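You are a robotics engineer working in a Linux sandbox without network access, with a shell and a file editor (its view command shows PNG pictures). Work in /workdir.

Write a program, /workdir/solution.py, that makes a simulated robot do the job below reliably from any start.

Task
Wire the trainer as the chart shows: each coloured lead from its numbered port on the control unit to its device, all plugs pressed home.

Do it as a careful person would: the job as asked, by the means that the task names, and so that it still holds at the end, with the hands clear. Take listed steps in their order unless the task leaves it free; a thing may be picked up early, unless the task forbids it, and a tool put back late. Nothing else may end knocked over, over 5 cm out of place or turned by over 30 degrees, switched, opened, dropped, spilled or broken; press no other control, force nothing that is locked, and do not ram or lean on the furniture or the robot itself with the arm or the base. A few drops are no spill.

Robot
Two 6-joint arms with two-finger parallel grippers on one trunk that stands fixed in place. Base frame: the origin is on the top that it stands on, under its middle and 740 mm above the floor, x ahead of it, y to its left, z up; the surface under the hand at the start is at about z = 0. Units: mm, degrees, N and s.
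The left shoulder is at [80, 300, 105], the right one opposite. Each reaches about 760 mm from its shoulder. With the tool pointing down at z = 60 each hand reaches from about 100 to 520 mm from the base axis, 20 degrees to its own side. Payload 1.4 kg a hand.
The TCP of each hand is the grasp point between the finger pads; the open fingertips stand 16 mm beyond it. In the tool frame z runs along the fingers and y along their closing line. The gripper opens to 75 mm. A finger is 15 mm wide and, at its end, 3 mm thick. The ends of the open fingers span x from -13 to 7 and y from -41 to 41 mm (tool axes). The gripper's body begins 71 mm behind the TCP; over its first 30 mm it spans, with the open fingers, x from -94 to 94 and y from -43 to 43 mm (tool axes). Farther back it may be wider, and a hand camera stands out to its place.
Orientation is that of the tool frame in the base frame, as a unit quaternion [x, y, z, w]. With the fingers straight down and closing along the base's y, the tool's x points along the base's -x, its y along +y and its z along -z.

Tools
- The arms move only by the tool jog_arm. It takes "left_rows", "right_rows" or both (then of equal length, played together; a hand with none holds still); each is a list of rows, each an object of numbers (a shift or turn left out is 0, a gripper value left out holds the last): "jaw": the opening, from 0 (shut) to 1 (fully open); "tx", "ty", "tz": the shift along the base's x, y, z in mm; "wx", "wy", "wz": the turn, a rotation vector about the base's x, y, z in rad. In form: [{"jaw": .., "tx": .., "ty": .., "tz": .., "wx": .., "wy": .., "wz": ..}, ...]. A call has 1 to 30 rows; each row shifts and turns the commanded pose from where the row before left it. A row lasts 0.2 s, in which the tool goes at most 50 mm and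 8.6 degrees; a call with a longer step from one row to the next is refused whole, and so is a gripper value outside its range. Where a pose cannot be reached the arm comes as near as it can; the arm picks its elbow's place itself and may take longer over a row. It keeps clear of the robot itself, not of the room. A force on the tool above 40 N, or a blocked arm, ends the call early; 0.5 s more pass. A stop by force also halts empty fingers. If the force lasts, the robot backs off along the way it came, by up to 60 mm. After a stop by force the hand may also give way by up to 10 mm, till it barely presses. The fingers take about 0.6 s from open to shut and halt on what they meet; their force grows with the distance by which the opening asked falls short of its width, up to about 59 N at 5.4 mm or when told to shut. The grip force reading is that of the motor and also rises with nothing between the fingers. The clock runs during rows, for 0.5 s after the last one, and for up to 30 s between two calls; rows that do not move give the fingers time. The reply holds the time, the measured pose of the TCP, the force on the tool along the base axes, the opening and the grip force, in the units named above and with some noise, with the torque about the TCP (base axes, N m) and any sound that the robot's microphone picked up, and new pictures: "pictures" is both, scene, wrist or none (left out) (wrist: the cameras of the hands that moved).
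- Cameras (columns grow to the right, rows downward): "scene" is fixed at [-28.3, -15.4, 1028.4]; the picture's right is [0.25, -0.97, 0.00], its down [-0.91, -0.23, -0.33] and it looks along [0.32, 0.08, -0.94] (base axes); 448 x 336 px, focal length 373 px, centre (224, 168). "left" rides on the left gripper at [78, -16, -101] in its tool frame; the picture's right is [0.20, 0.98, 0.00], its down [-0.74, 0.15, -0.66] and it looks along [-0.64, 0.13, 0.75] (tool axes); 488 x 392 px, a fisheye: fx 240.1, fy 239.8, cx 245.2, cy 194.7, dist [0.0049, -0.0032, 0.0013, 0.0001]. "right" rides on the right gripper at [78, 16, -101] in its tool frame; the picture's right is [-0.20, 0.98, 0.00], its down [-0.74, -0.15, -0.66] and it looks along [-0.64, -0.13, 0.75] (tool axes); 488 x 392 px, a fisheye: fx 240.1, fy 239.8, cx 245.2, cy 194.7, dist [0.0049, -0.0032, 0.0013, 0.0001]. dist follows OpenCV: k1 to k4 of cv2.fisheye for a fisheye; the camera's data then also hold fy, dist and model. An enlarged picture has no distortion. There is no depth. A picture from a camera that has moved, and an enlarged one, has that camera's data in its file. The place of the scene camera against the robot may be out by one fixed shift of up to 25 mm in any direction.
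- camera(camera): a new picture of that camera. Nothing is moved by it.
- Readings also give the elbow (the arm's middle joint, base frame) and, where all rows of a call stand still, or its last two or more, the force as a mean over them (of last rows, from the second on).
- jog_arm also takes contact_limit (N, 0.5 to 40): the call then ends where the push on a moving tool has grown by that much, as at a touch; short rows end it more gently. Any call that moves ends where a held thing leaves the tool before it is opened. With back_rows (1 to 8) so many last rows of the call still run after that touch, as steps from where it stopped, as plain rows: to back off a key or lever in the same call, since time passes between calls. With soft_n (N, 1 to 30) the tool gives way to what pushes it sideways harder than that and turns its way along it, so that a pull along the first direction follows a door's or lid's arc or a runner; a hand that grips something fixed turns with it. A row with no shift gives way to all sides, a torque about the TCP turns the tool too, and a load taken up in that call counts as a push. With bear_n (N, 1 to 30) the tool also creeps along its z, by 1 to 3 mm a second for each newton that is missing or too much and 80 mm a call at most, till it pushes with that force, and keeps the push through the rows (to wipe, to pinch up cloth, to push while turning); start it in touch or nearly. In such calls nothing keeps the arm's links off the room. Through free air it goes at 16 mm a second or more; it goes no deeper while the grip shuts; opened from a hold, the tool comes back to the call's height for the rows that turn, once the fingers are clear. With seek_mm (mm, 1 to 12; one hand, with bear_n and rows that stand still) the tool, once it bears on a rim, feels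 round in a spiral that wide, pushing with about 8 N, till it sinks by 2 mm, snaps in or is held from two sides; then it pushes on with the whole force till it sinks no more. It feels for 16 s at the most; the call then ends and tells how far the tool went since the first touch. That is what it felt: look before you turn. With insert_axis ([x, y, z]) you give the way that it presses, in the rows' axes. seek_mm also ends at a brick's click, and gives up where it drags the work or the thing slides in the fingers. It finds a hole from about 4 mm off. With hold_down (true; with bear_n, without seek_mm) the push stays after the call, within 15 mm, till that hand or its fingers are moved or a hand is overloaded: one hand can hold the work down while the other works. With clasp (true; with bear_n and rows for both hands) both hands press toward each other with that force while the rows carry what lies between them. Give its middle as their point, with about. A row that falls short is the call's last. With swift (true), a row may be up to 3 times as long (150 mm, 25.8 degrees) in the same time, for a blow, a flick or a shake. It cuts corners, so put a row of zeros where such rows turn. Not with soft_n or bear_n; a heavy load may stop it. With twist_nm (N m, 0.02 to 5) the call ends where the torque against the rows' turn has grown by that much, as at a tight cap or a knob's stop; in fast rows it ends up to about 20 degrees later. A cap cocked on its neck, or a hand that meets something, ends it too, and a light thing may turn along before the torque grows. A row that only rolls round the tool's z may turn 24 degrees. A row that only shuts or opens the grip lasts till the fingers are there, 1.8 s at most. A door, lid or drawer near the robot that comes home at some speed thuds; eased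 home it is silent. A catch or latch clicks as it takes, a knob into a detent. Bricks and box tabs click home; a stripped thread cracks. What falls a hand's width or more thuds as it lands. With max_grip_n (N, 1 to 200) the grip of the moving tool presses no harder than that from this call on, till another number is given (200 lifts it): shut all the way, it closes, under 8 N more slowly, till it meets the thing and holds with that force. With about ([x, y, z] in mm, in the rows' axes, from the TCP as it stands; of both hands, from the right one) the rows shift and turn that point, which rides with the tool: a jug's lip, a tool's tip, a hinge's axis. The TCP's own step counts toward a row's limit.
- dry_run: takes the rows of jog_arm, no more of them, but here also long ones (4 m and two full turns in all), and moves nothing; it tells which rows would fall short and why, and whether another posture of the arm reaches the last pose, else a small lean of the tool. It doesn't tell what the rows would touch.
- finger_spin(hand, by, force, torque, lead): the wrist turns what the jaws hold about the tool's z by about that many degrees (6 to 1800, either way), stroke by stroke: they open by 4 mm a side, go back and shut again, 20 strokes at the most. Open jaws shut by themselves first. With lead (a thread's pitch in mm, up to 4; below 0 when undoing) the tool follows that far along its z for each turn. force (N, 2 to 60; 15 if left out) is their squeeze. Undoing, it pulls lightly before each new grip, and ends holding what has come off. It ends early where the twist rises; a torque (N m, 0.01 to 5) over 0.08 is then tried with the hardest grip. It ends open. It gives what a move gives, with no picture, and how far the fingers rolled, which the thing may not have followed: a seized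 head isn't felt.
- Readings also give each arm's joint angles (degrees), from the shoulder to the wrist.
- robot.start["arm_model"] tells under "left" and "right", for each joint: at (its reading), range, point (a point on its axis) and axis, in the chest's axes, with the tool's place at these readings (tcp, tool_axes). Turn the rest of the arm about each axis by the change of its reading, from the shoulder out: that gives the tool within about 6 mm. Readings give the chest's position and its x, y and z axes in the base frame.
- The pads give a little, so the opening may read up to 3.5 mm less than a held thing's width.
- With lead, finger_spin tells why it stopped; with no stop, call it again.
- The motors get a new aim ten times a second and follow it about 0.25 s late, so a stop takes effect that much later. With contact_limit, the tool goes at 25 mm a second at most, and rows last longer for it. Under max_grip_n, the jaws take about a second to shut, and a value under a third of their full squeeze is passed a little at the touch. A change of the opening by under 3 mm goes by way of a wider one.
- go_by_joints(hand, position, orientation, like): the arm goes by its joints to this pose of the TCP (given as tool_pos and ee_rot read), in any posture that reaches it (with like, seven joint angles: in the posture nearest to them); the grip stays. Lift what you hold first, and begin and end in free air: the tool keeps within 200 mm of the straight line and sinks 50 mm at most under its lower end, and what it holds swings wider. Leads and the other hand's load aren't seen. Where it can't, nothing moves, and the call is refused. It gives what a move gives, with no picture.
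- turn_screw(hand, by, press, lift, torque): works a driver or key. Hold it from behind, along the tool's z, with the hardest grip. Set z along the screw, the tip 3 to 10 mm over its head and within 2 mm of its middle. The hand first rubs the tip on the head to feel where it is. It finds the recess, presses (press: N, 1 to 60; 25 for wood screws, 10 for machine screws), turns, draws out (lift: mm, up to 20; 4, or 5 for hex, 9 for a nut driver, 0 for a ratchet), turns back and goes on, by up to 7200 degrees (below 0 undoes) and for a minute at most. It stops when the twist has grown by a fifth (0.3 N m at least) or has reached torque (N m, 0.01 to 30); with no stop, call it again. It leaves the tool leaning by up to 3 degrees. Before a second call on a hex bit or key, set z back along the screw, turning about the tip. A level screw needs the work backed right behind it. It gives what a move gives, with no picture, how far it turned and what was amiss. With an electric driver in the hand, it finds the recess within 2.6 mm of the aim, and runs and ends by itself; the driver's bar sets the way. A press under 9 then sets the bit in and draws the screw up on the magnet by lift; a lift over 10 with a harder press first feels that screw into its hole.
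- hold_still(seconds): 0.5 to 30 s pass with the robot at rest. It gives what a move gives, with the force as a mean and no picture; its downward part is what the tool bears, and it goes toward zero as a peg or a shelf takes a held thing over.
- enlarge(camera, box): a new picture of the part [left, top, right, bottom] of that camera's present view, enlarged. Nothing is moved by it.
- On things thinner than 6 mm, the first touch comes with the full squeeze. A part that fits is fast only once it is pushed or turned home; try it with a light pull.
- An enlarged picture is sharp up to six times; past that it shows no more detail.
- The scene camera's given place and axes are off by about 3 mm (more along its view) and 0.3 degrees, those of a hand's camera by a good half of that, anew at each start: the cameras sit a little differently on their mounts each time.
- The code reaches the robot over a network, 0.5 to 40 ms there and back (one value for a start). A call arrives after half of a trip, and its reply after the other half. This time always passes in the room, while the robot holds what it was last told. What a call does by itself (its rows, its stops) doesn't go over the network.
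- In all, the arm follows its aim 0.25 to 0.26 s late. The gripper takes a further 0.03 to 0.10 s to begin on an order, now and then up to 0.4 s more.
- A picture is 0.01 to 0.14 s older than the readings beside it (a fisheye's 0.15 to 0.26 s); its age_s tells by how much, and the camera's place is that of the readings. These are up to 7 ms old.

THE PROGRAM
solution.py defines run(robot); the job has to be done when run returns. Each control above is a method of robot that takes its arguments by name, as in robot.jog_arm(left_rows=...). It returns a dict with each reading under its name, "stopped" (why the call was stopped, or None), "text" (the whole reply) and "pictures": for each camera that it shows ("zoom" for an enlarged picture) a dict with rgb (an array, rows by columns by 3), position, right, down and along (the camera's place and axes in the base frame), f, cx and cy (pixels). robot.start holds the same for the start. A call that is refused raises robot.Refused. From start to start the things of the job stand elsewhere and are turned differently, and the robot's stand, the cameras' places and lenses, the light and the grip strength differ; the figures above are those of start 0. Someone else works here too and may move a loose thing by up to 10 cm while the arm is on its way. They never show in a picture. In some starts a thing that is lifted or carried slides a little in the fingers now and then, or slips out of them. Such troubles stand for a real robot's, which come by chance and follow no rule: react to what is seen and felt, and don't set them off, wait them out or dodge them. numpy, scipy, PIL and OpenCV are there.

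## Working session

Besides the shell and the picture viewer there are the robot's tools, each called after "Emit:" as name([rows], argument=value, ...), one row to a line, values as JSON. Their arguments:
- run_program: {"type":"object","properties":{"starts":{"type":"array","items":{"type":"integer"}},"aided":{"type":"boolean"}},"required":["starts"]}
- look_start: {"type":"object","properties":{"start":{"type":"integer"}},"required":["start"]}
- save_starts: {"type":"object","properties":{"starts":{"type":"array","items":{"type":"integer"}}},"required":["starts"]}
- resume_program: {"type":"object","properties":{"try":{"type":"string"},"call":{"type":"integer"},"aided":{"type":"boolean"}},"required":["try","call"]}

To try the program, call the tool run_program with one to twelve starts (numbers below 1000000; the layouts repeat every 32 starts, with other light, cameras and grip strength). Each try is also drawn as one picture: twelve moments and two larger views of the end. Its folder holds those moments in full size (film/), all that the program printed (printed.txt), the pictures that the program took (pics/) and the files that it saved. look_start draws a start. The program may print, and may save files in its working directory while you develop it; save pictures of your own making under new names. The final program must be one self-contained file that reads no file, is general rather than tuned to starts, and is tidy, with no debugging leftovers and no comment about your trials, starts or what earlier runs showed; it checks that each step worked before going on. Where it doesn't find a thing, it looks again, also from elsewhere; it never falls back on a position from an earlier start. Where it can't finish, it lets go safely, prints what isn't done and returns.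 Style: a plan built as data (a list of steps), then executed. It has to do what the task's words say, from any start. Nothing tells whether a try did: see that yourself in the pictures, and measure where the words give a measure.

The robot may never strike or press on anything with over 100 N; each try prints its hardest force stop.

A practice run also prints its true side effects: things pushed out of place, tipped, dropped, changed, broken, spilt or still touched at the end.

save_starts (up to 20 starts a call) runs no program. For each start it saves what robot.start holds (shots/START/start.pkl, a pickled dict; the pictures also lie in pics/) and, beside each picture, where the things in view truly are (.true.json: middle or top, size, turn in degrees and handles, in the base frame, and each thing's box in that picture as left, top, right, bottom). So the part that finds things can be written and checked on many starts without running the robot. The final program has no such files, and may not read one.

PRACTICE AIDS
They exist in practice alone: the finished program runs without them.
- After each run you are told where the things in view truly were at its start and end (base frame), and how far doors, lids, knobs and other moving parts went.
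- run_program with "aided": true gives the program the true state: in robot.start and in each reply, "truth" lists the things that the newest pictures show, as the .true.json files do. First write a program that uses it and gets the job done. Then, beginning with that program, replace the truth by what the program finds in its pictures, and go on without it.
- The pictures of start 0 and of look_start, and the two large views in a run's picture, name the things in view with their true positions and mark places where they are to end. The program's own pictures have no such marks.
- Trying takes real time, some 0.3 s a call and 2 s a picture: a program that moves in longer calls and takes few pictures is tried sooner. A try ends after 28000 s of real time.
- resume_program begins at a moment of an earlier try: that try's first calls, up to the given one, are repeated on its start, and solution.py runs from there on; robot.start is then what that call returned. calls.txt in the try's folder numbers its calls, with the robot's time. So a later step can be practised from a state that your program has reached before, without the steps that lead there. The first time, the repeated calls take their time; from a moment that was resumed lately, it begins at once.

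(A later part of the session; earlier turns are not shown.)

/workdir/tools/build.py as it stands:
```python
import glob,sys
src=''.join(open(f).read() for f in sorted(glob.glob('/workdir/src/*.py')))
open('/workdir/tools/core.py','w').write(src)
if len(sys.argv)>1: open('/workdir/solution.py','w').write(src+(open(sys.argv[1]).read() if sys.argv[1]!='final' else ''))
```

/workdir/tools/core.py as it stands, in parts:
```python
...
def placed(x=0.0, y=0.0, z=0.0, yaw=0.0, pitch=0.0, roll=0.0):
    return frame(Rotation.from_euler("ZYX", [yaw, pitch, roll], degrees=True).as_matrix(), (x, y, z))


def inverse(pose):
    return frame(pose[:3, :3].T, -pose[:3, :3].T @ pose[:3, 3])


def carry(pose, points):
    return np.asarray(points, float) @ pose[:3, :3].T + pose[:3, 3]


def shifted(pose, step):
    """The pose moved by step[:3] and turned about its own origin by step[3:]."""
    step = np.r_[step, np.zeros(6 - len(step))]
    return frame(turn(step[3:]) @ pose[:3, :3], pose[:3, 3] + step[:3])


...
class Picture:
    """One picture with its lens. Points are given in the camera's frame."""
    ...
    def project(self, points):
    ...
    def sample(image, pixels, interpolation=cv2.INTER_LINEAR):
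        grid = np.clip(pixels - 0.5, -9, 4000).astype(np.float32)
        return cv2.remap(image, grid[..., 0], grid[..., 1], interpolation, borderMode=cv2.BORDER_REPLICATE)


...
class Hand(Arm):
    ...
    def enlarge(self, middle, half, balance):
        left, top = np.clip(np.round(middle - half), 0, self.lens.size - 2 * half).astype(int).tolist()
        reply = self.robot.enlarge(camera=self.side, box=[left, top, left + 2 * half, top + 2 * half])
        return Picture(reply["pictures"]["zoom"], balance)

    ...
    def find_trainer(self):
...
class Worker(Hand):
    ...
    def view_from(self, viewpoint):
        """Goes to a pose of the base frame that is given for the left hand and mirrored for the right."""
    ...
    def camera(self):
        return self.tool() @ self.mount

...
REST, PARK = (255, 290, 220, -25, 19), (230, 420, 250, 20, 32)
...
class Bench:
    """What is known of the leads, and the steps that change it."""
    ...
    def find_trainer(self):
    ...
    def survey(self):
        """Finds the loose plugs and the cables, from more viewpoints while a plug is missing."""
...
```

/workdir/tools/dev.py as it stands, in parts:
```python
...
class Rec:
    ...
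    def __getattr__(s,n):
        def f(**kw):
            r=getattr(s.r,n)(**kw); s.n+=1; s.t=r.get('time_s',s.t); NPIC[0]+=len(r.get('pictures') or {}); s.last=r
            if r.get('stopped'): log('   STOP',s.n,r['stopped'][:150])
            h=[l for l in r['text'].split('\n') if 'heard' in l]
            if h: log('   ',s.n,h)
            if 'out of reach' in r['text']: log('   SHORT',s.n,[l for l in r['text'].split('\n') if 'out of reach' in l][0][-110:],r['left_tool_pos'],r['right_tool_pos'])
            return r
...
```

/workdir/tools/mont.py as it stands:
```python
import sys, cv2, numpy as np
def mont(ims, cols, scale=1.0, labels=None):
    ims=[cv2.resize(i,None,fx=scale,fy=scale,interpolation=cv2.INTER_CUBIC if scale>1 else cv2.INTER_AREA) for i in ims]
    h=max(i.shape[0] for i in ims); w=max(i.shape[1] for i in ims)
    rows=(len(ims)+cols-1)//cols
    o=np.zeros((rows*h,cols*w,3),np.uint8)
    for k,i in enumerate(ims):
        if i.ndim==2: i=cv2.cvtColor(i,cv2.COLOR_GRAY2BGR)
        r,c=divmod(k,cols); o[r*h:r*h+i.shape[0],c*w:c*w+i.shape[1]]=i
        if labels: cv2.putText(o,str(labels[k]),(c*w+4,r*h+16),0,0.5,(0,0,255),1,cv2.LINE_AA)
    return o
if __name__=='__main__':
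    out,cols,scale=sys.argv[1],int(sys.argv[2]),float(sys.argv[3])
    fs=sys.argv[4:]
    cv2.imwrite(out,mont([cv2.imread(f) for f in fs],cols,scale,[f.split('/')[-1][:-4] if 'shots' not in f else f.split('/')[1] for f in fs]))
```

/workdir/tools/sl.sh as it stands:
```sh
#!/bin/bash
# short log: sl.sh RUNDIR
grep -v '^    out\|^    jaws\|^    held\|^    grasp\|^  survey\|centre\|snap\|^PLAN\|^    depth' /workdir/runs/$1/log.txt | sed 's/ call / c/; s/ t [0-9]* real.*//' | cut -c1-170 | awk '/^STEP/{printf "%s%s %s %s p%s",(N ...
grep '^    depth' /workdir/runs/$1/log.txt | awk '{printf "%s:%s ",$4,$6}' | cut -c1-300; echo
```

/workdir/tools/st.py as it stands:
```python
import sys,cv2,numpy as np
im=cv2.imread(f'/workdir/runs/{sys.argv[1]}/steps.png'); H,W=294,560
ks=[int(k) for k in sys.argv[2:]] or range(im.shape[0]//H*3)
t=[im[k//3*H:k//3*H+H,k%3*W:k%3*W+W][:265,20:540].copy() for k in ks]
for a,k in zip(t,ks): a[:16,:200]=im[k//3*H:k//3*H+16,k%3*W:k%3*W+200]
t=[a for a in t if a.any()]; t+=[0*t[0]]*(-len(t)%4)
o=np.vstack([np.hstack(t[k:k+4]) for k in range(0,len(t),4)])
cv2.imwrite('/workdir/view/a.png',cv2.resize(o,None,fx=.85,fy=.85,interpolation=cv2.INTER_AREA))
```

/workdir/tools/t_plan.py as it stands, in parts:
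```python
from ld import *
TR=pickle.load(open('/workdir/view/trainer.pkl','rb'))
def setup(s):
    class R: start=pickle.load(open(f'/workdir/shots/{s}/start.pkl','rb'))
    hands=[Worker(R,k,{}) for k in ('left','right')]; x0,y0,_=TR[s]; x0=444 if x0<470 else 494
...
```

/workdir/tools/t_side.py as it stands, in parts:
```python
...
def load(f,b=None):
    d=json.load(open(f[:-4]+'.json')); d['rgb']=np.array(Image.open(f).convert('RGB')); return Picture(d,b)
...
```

View /workdir/view/a.png

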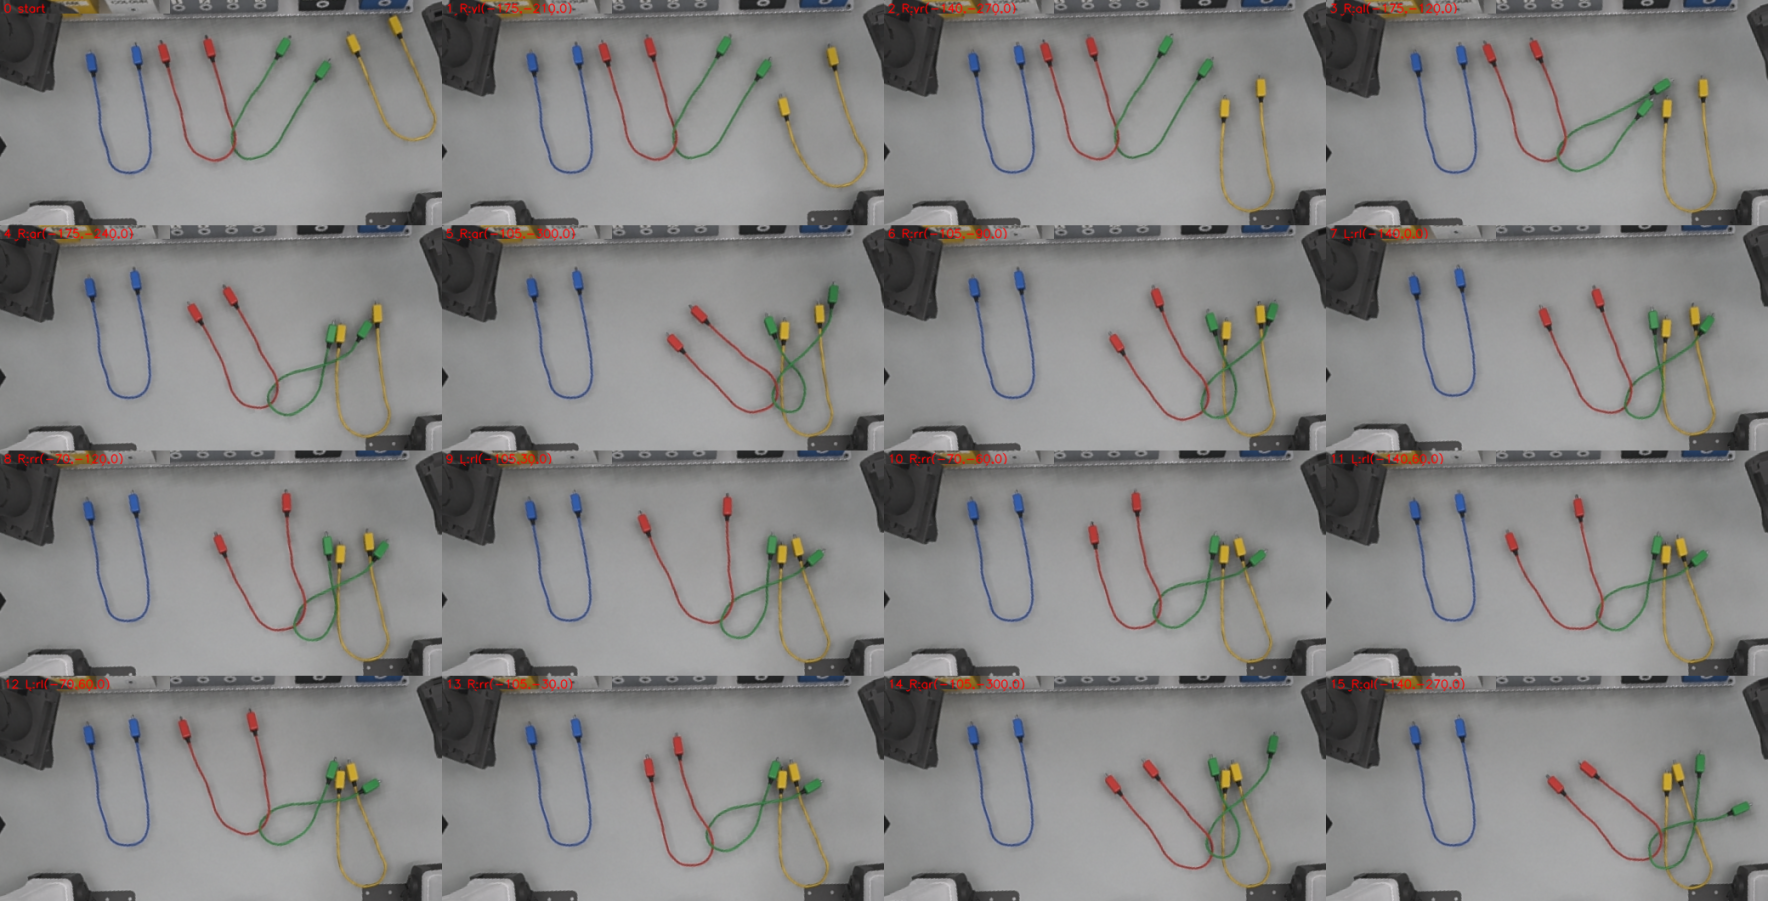

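```bash
cd /workdir; grep '^PLAN\|survey' runs/034_start0/log.txt | cut -c1-250 | head -14; for s in 2 6 8; do echo == $s; tools/sl.sh 034_start$s; done
```

```text
  survey 34 rl(-65.3,99.6,7.2|14) rr(-58.2,19.5,6.6|14) yl(-57.9,-229.3,7.2|23) yr(-27.5,-303.2,7.0|24) gl(-62.8,-110.6,10.4|-32 p3 r6) gr(-101.1,-174.9,6.2|-36) bl(-78.2,226.2,7.0|7) br(-67.8,146.8,7.1|8) | in 
PLAN R:yl(-175,-210,0) R:gl(-175,-120,0) L:br(-140,150,0) L:r1 R:rMO R:gl(-70,0,0) R:g4 L:gCO L:br(-105,-90,0) L:b3 R:bVA R:yl(-105,0,0) L:yl(-105,90,0) L:y2 L:yBE
  survey 74 rl(-65.3,99.6,7.2|14) rr(-58.2,19.5,6.6|14) yl(-169.6,-208.6,6.8|13) yr(-85.2,-295.3,7.2|12) gl(-59.9,-107.0,6.4|-33 p0 r5) gr(-101.1,-174.9,6.2|-36) bl(-78.2,226.2,7.0|7) br(-67.8,146.8,7.1|8) | in 
PLAN R:yr(-140,-270,0) R:gl(-175,-120,0) L:r1 R:rMO L:br(-70,-90,0) L:b3 L:gCO R:bVA L:g4 R:yl(-70,-120,0) R:yr(-105,-180,0) L:yl(-105,90,0) L:y2 L:yBE
  survey 111 rl(-65.3,99.6,7.2|14) rr(-58.2,19.5,6.6|14) yl(-173.3,-206.4,6.6|-5) yr(-140.0,-270.5,7.1|1) gl(-59.9,-107.0,6.4|-33 p0 r5) gr(-101.1,-174.9,6.2|-36) bl(-78.2,226.2,7.0|7) br(-67.8,146.8,7.1|8) | in 
  survey 150 rl(-65.3,99.6,7.2|14) rr(-63.3,16.5,6.5|22) yl(-173.3,-206.4,6.6|-5) yr(-140.0,-270.5,7.1|1) gl(-170.3,-167.8,7.0|-40) gr(-133.5,-198.6,6.5|-60) bl(-78.2,226.2,7.0|7) br(-67.8,146.8,7.1|8) | in 
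PLAN R:gr(-175,-240,0) L:gl(-175,90,0) R:rMO R:yr(-105,-300,0) L:r1 L:g4 L:br(-140,150,0) L:gCO L:br(-105,-90,0) L:b3 R:bVA R:yl(-70,-120,0) R:yr(-105,-180,0) L:yl(-105,90,0) L:y2 L:yBE
  survey 190 rl(-127.8,44.7,6.1|31) rr(-101.5,-16.9,6.9|31) yl(-173.3,-206.4,6.6|-5) yr(-140.0,-270.5,7.1|1) gl(-174.1,-183.8,12.8|-16 p-7 r0) gr(-166.9,-247.4,7.0|-34) bl(-78.2,226.2,7.0|7) br(-67.8,146.8,7.1|8) | in 
PLAN R:gr(-105,-300,0) R:gl(-70,-240,0)(-42, 35, 0) L:br(-140,180,0) L:r1 R:rMO R:gl(-140,90,0) R:yr(-105,-300,0) L:g4 L:gCO L:br(-105,-90,0) L:b3 R:bVA R:yl(-70,-120,0) R:yr(-105,-180,0) L:yl(-105,90,0) L:y2 L:yBE
  survey 229 rl(-182.1,-19.7,6.6|42) rr(-134.0,-62.3,7.1|45) yl(-167.8,-209.4,7.2|-4) yr(-140.0,-270.5,7.1|1) gl(-157.7,-185.7,6.8|20) gr(-106.7,-295.5,6.5|-8) bl(-78.2,226.2,7.0|7) br(-67.8,146.8,7.1|8) | in 
PLAN R:rr(-105,-90,0) R:gl(-140,90,0) L:gr(-175,30,0) R:rMO L:r1 L:g4 R:yl(-175,-90,0) L:br(-70,0,0) L:gCO L:br(-105,-60,0) L:b3 R:bVA R:yr(-105,-180,0) L:yl(-105,90,0) L:y2 L:yBE
  survey 268 rl(-182.1,-19.7,6.6|42) rr(-106.3,-91.2,6.6|19) yl(-167.8,-209.4,7.2|-4) yr(-140.0,-270.5,7.1|1) gl(-152.1,-184.8,7.2|16) gr(-137.3,-288.7,6.7|-19) bl(-78.2,226.2,7.0|7) br(-67.8,146.8,7.1|8) | in 
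PLAN L:rl(-140,0,0) R:gl(-140,90,0) L:r1 L:g4 R:rMO R:yl(-175,-90,0) L:br(-140,150,0) L:gCO L:br(-105,-60,0) L:b3 R:bVA R:yr(-105,-180,0) L:yl(-105,90,0) L:y2 L:yBE
  survey 311 rl(-141.6,0.2,6.4|20) rr(-110.5,-91.8,6.9|18) yl(-167.8,-209.4,7.2|-4) yr(-147.2,-259.6,6.6|4) gl(-152.1,-184.8,7.2|16) gr(-162.2,-279.9,7.2|-38) bl(-78.2,226.2,7.0|7) br(-67.8,146.8,7.1|8) | in 
== 2
  trainer 9 left True (492.4,36.6,0.0|-1) F510/0.85
  trainer 19 right True (501.6,33.5,0.0|-2) F486/0.92
 | 1 L:bl(-105,270,0) c36 p27 | 2 L:br(-175,210,0) c77 p48 | 3 L:rr(-175,0,0) c118 p69 | 4 L:r1 c157 p89 | 5 L:br(-175,210,0) c213 p121 | 6 L:bl(-140,300,0) c252 p142 | 7 L:gCO c289 p161 | 8 R:yl(-175,-150,0) c344 p190 | 9 L:rr(-70,-120,0) c384 p209 | 10 L:g4 c424 p228 | 11 R:rMO c474 p255 | 12 L:yl(-105,90,0) c523 p281 | 13 R:y2 c565 p300 | 14 L:yBE c616 p327 | 15 L:bl(-175,270,0) c692 p368 | 16 L:br(-105,-90,0) c727 p385 | 17 R:b3 c768 p404 | 18 L:br(-105,-90,0) c820 p430 | 19 R:bVA c858 p448
END calls 956 t 1053.8 pics 503 real 1429
BEAM:10.1 COLOUR:10.3 1:10.2 2:10.1 3:10.1 4:10.5 MOTOR:10.4 VALVE:10.1 

== 6
  trainer 9 left True (499.3,96.4,0.0|2) F463/0.76
  trainer 19 right True (477.0,106.3,0.0|3) F470/0.91
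 | 1 R:yl(-175,-270,0) c36 p27 | 2 L:rr(-105,30,0) c75 p46 | 3 L:gCO c112 p65 | 4 L:gr(-105,120,0) c166 p93 | 5 L:rMO c207 p113 | 6 L:g4 c265 p144 | 7 L:r1 c322 p173 | 8 L:br(-140,-60,0) c371 p198 | 9 L:b3 c412 p217 | 10 R:bVA c463 p243 | 11 R:yl(-105,0,0) c515 p269 | 12 L:yl(-105,90,0) c555 p288 | 13 L:y2 c595 p307 | 14 L:yBE c646 p333
END calls 725 t 764.1 pics 376 real 1045
BEAM:10.4 COLOUR:10.4 1:10.3 2:10.0 3:9.8 4:10.4 MOTOR:10.5 VALVE:10.4 

== 8
  trainer 9 left True (450.8,-88.7,0.0|1) F442/0.76
  trainer 19 right True (446.3,-103.8,0.0|-2) F605/0.89
 | 1 R:yl(-140,-270,0) c36 p27 | 2 L:br(-140,180,0) c74 p46 | 3 R:gr(-105,-180,0) c120 p70 | 4 R:gl(-175,30,0) c156 p88 | 5 R:rMO c196 p107 | 6 R:yr(-105,-300,0) c249 p135 | 7 R:gl(-70,150,0) c286 p154 | 8 R:gr(-70,-60,0)(-42, 35, pc326 | 9 R:r1 c362 p190 | 10 R:g4 c411 p216 | 11 L:gCO c466 p245 | 12 R:br(-105,-90,0) c515 p271 | 13 R:b3 c557 p290 | 14 R:bVA c614 p320 | 15 R:yl(-105,0,0) c674 p352 | 16 R:yr(-70,-120,0) c715 p371 | 17 R:yl(-70,120,0) c754 p389 | 18 R:y2 c794 p408 | 19 L:yBE c845 p435
END calls 913 t 989.1 pics 472 real 1338
BEAM:10.1 COLOUR:10.2 1:10.3 2:10.0 3:10.1 4:10.2 MOTOR:10.1 VALVE:10.0 
```

```bash
cd /workdir; python3 tools/st.py 034_start2
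```

```text
(no output)
```

View /workdir/view/a.png

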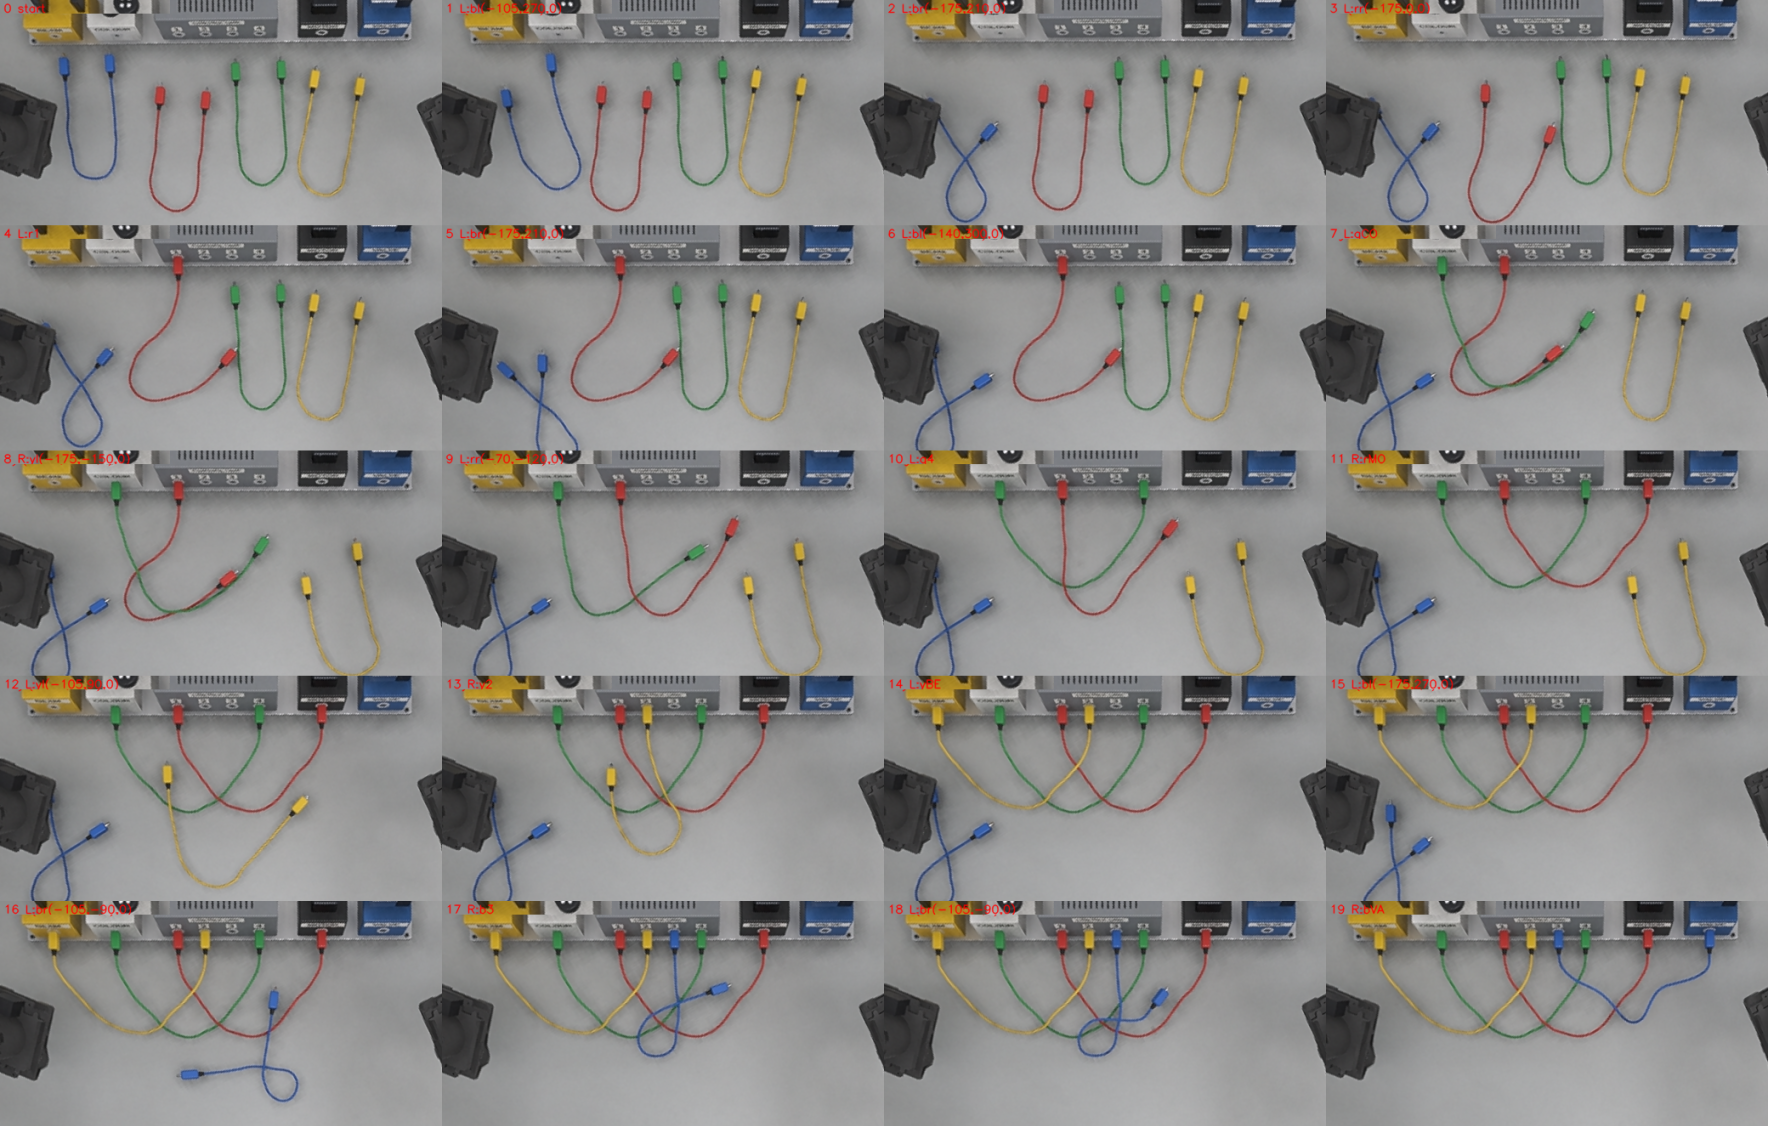

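```bash
cd /workdir; python3 tools/st.py 034_start8 0 1 2 3 4 5 6 7 8 9 10 11; cp view/a.png /tmp/a1.png; python3 tools/st.py 034_start0 16 17 18 19 20 21 22 23 24 25 26 27; python3 -c "
import cv2,numpy as np
cv2.imwrite('/workdir/view/a.png',np.vstack([cv2.imread('/tmp/a1.png'),cv2.imread('/workdir/view/a.png')]))"
```

```text
(no output)
```

View /workdir/view/a.png

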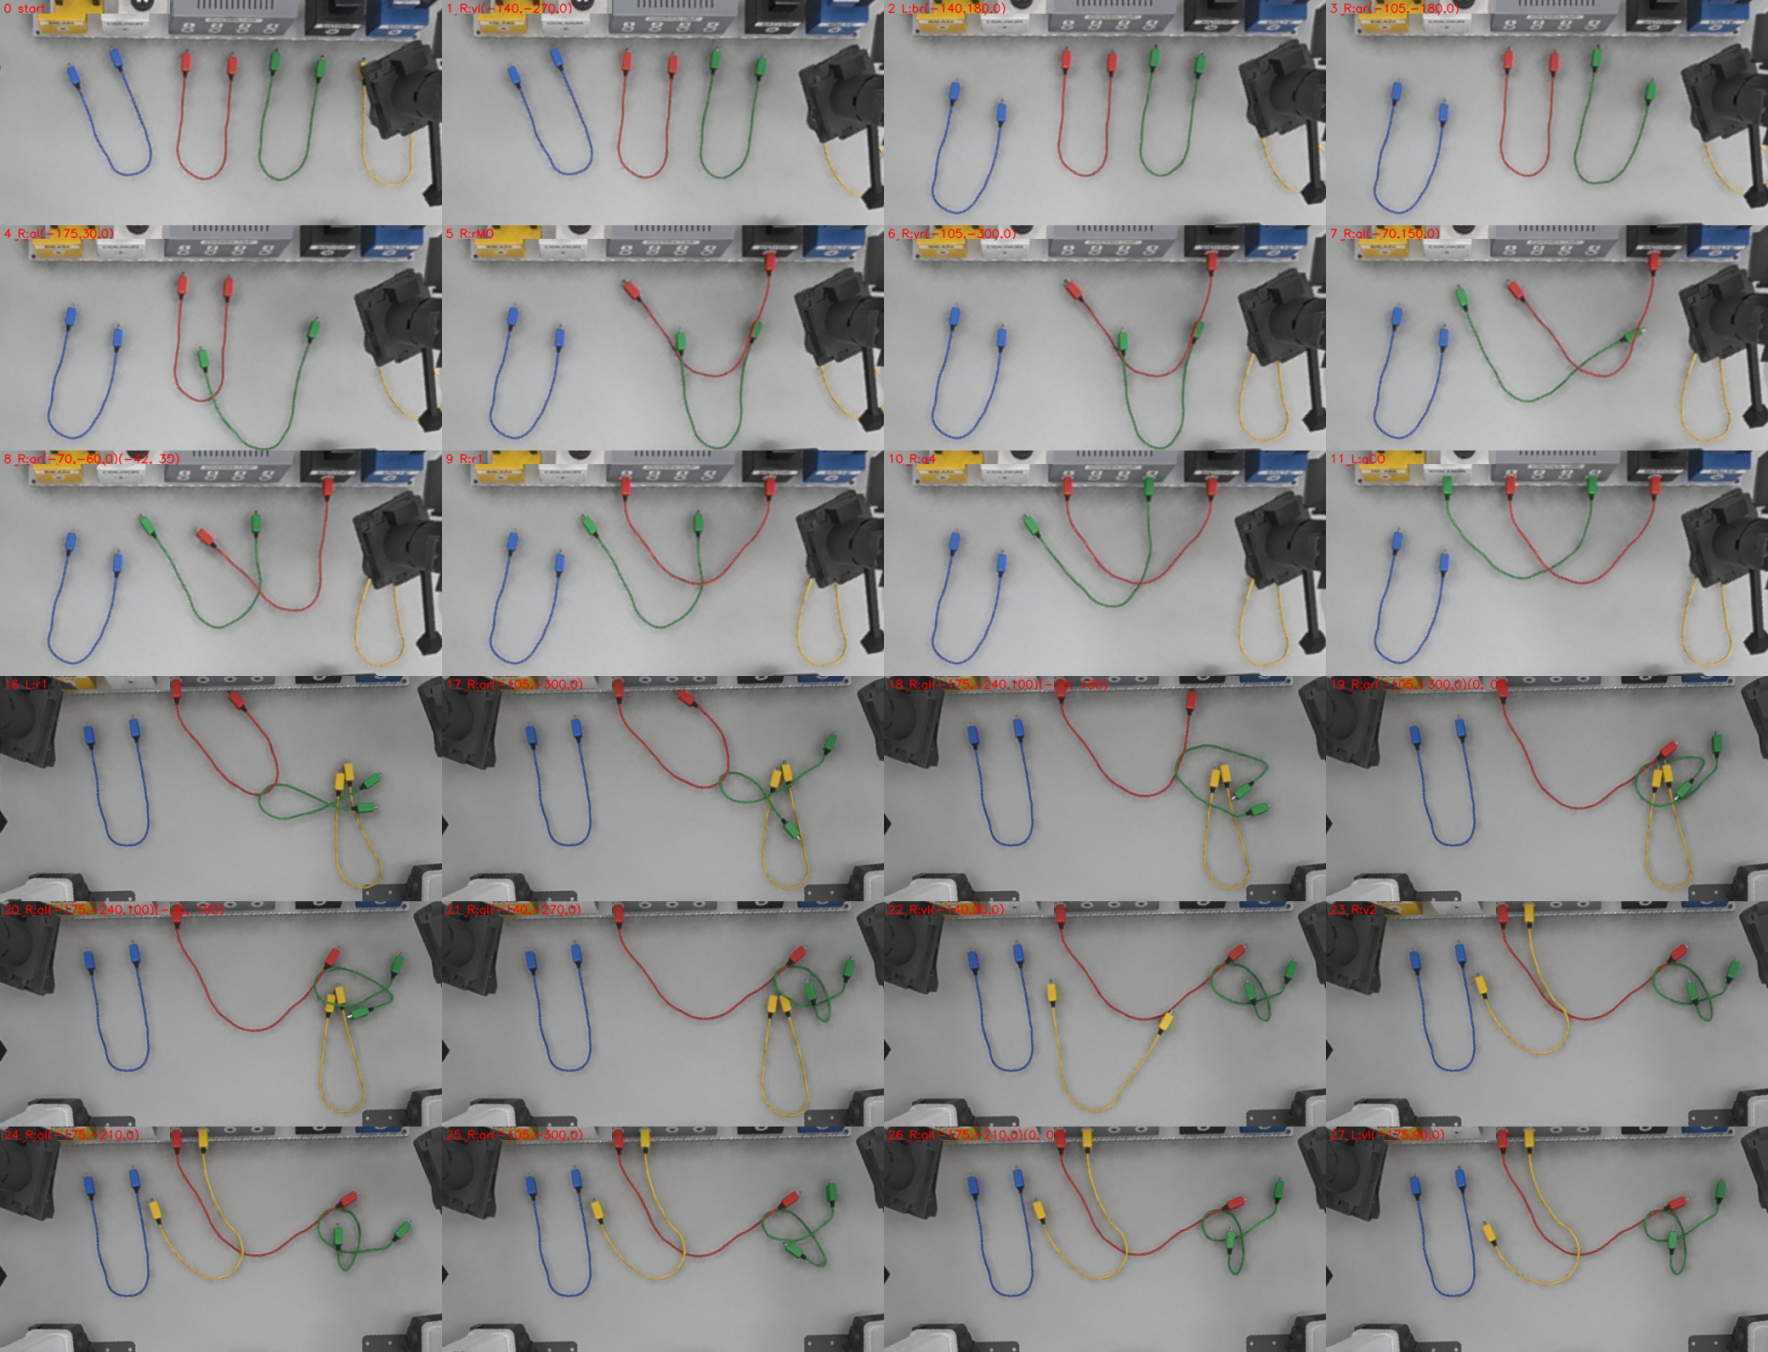

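```bash
cd /workdir/tools; cat ld.py; cat > t_all.py <<'EOF'
from ld import *
TR=pickle.load(open('/workdir/view/trainer.pkl','rb'))
ims=[]
for s in range(32):
    st=pickle.load(open(f'/workdir/shots/{s}/start.pkl','rb')); p=Picture(st['pictures']['scene'])
    x0,y0,_=TR[s]; x0=444 if x0<470 else 494
    y,x=np.meshgrid(np.arange(400,-400,-2.0),np.arange(10,-310,-2.0))
    im=p.sample(p.rgb,p.project(carry(inverse(p.reading)@placed(x0,y0),np.stack([x,y,0*x],-1))),cv2.INTER_CUBIC).clip(0,255).astype(np.uint8)[...,::-1].copy()
    cv2.putText(im,f'{s} x{x0} y{y0:.0f}',(2,155),0,0.45,(0,0,255),1); ims.append(im)
cv2.imwrite('/workdir/view/a.png',np.vstack([np.hstack(ims[k:k+4]) for k in range(0,32,4)]))
EOF
python3 t_all.py
```

```text
import sys,pickle,glob,json,time
sys.path.insert(0,'/workdir/tools')
from core import *
from mont import mont
np.set_printoptions(precision=2,suppress=True,linewidth=200)
DEG=np.array([1,1,1,57.3,57.3,57.3])
def pic(d):
    p=Picture.__new__(Picture); p.__dict__.update(d); return p
def bgr(p): return np.clip(p.rgb[...,::-1],0,255).astype(np.uint8)
def flip(im): return im[::-1,::-1].copy()
```

View /workdir/view/a.png

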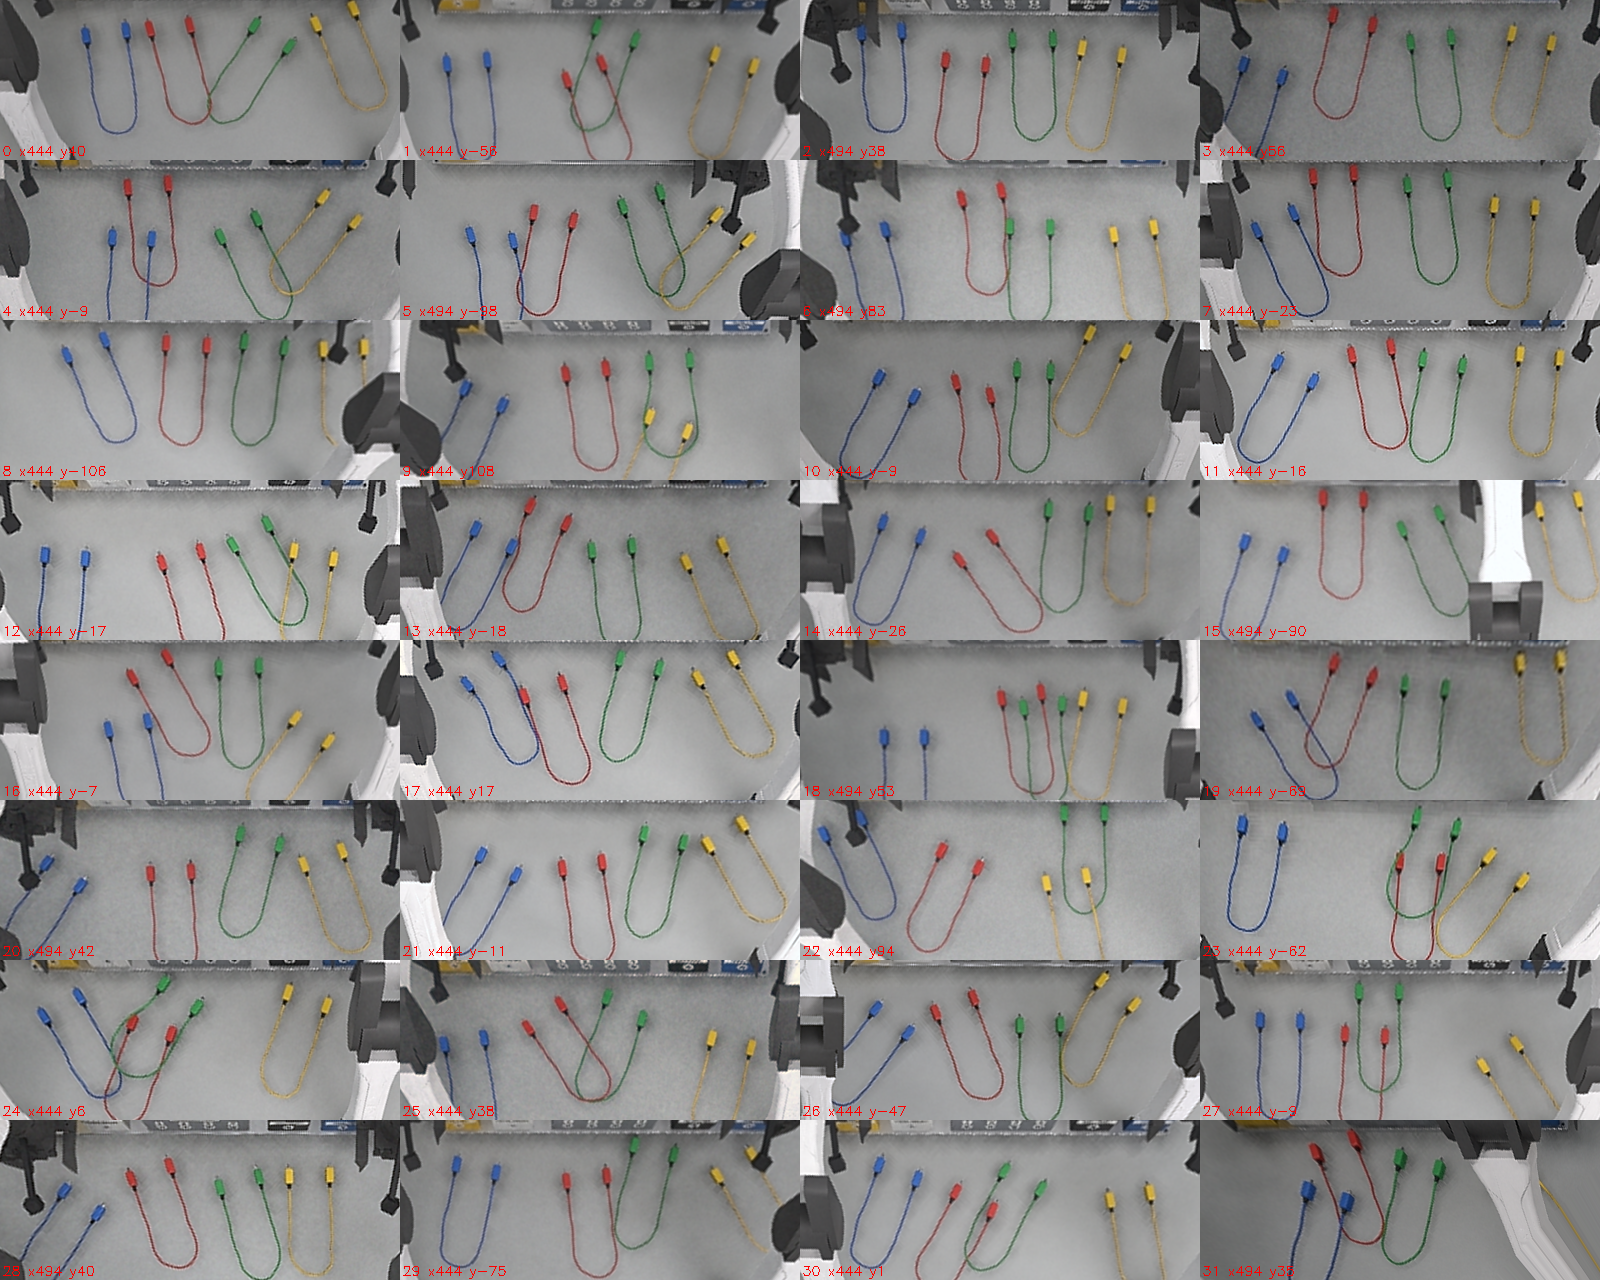

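```bash
cd /workdir
cp -r src src_034; ls runs/034_start0/pics | sed -n '50,60p'; python3 - <<'EOF'
import glob,json,cv2
for f in sorted(glob.glob('/workdir/runs/034_start0/pics/*.json'))[:30]:
    d=json.load(open(f)); im=cv2.imread(f[:-5]+'.png')
    print(f.split('/')[-1],im.shape,round(d['f']),round(d['cx']),round(d['cy']),[round(v) for v in d['position']])
EOF
```

```text
035_zoom.png
036_zoom.json
036_zoom.png
037_zoom.json
037_zoom.png
038_zoom.json
038_zoom.png
039_zoom.json
039_zoom.png
040_zoom.json
040_zoom.png
000_left.json (392, 488, 3) 240 245 195 [324, 279, 216]
000_right.json (392, 488, 3) 240 245 195 [322, -280, 224]
000_scene.json (336, 448, 3) 373 224 168 [-28, -15, 1028]
003_left.json (392, 488, 3) 240 245 195 [169, 281, 256]
004_zoom.json (488, 488, 3) 1343 239 406 [169, 281, 256]
007_left.json (392, 488, 3) 240 245 195 [160, 136, 284]
008_left.json (392, 488, 3) 240 245 195 [160, 136, 285]
010_zoom.json (488, 488, 3) 572 585 371 [160, 136, 285]
011_zoom.json (488, 488, 3) 726 48 324 [160, 136, 285]
016_right.json (392, 488, 3) 240 245 195 [169, -283, 257]
017_zoom.json (488, 488, 3) 1347 239 383 [169, -283, 257]
019_right.json (392, 488, 3) 240 245 195 [160, -138, 283]
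020_right.json (392, 488, 3) 240 245 195 [160, -138, 284]
022_zoom.json (488, 488, 3) 541 -110 387 [160, -138, 284]
023_zoom.json (488, 488, 3) 753 252 390 [160, -138, 284]
025_left.json (392, 488, 3) 240 245 195 [159, 318, 291]
026_zoom.json (488, 488, 3) 534 625 296 [159, 318, 291]
027_zoom.json (488, 488, 3) 743 134 378 [159, 318, 291]
028_right.json (392, 488, 3) 240 245 195 [154, -318, 290]
029_zoom.json (488, 488, 3) 530 -147 260 [154, -318, 290]
030_zoom.json (488, 488, 3) 755 149 349 [154, -318, 290]
031_zoom.json (488, 488, 3) 1157 588 612 [158, 318, 291]
033_zoom.json (488, 488, 3) 1030 743 539 [158, 318, 291]
034_zoom.json (488, 488, 3) 1264 291 592 [154, -318, 290]
035_zoom.json (488, 488, 3) 1198 9 617 [154, -318, 290]
036_zoom.json (488, 488, 3) 1059 -188 646 [154, -318, 290]
037_zoom.json (488, 488, 3) 1031 -267 510 [154, -318, 290]
038_zoom.json (488, 488, 3) 1176 167 700 [158, 318, 291]
039_zoom.json (488, 488, 3) 1186 446 646 [158, 318, 291]
040_zoom.json (336, 448, 3) 584 219 132 [-28, -15, 1028]
```

```bash
cd /workdir; cat > tools/dev_scene.py <<'EOF'

import pickle
def run(robot):
    b=Bench(robot); b.find_trainer(); b.survey()
    for h in b.hands: h.view_from(PARK)
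    tr=shifted(b.hands[0].trainer,b.hands[0].errors[:6])
    lens=Picture(robot.start['pictures']['scene']); back=inverse(lens.reading)@tr
    def z(point,half):
        m=lens.project(carry(back,point)); l,t=np.clip(np.round(m-half),0,lens.size-2*half).astype(int).tolist()
        return robot.enlarge(camera='scene',box=[l,t,l+2*half,t+2*half])['pictures']['zoom']
    D=dict(trainers=[shifted(h.trainer,h.errors[:6]) for h in b.hands],plugs=b.plugs,lens=robot.start['pictures']['scene'])
    D['whole']=robot.camera(camera='scene')['pictures']['scene']
    D['table']=[z((-190,y,0),88) for y in (280,0,-280)]
    D['face']=[z((0,y,45),48) for y in (230,0,-230)]
    D['close']={e:z(p[:3,3],37) for e,p in b.plugs.items() if e<4}
    pickle.dump(D,open('scene.pkl','wb'))
EOF
python3 tools/build.py tools/dev_scene.py
```

```text
(no output)
```

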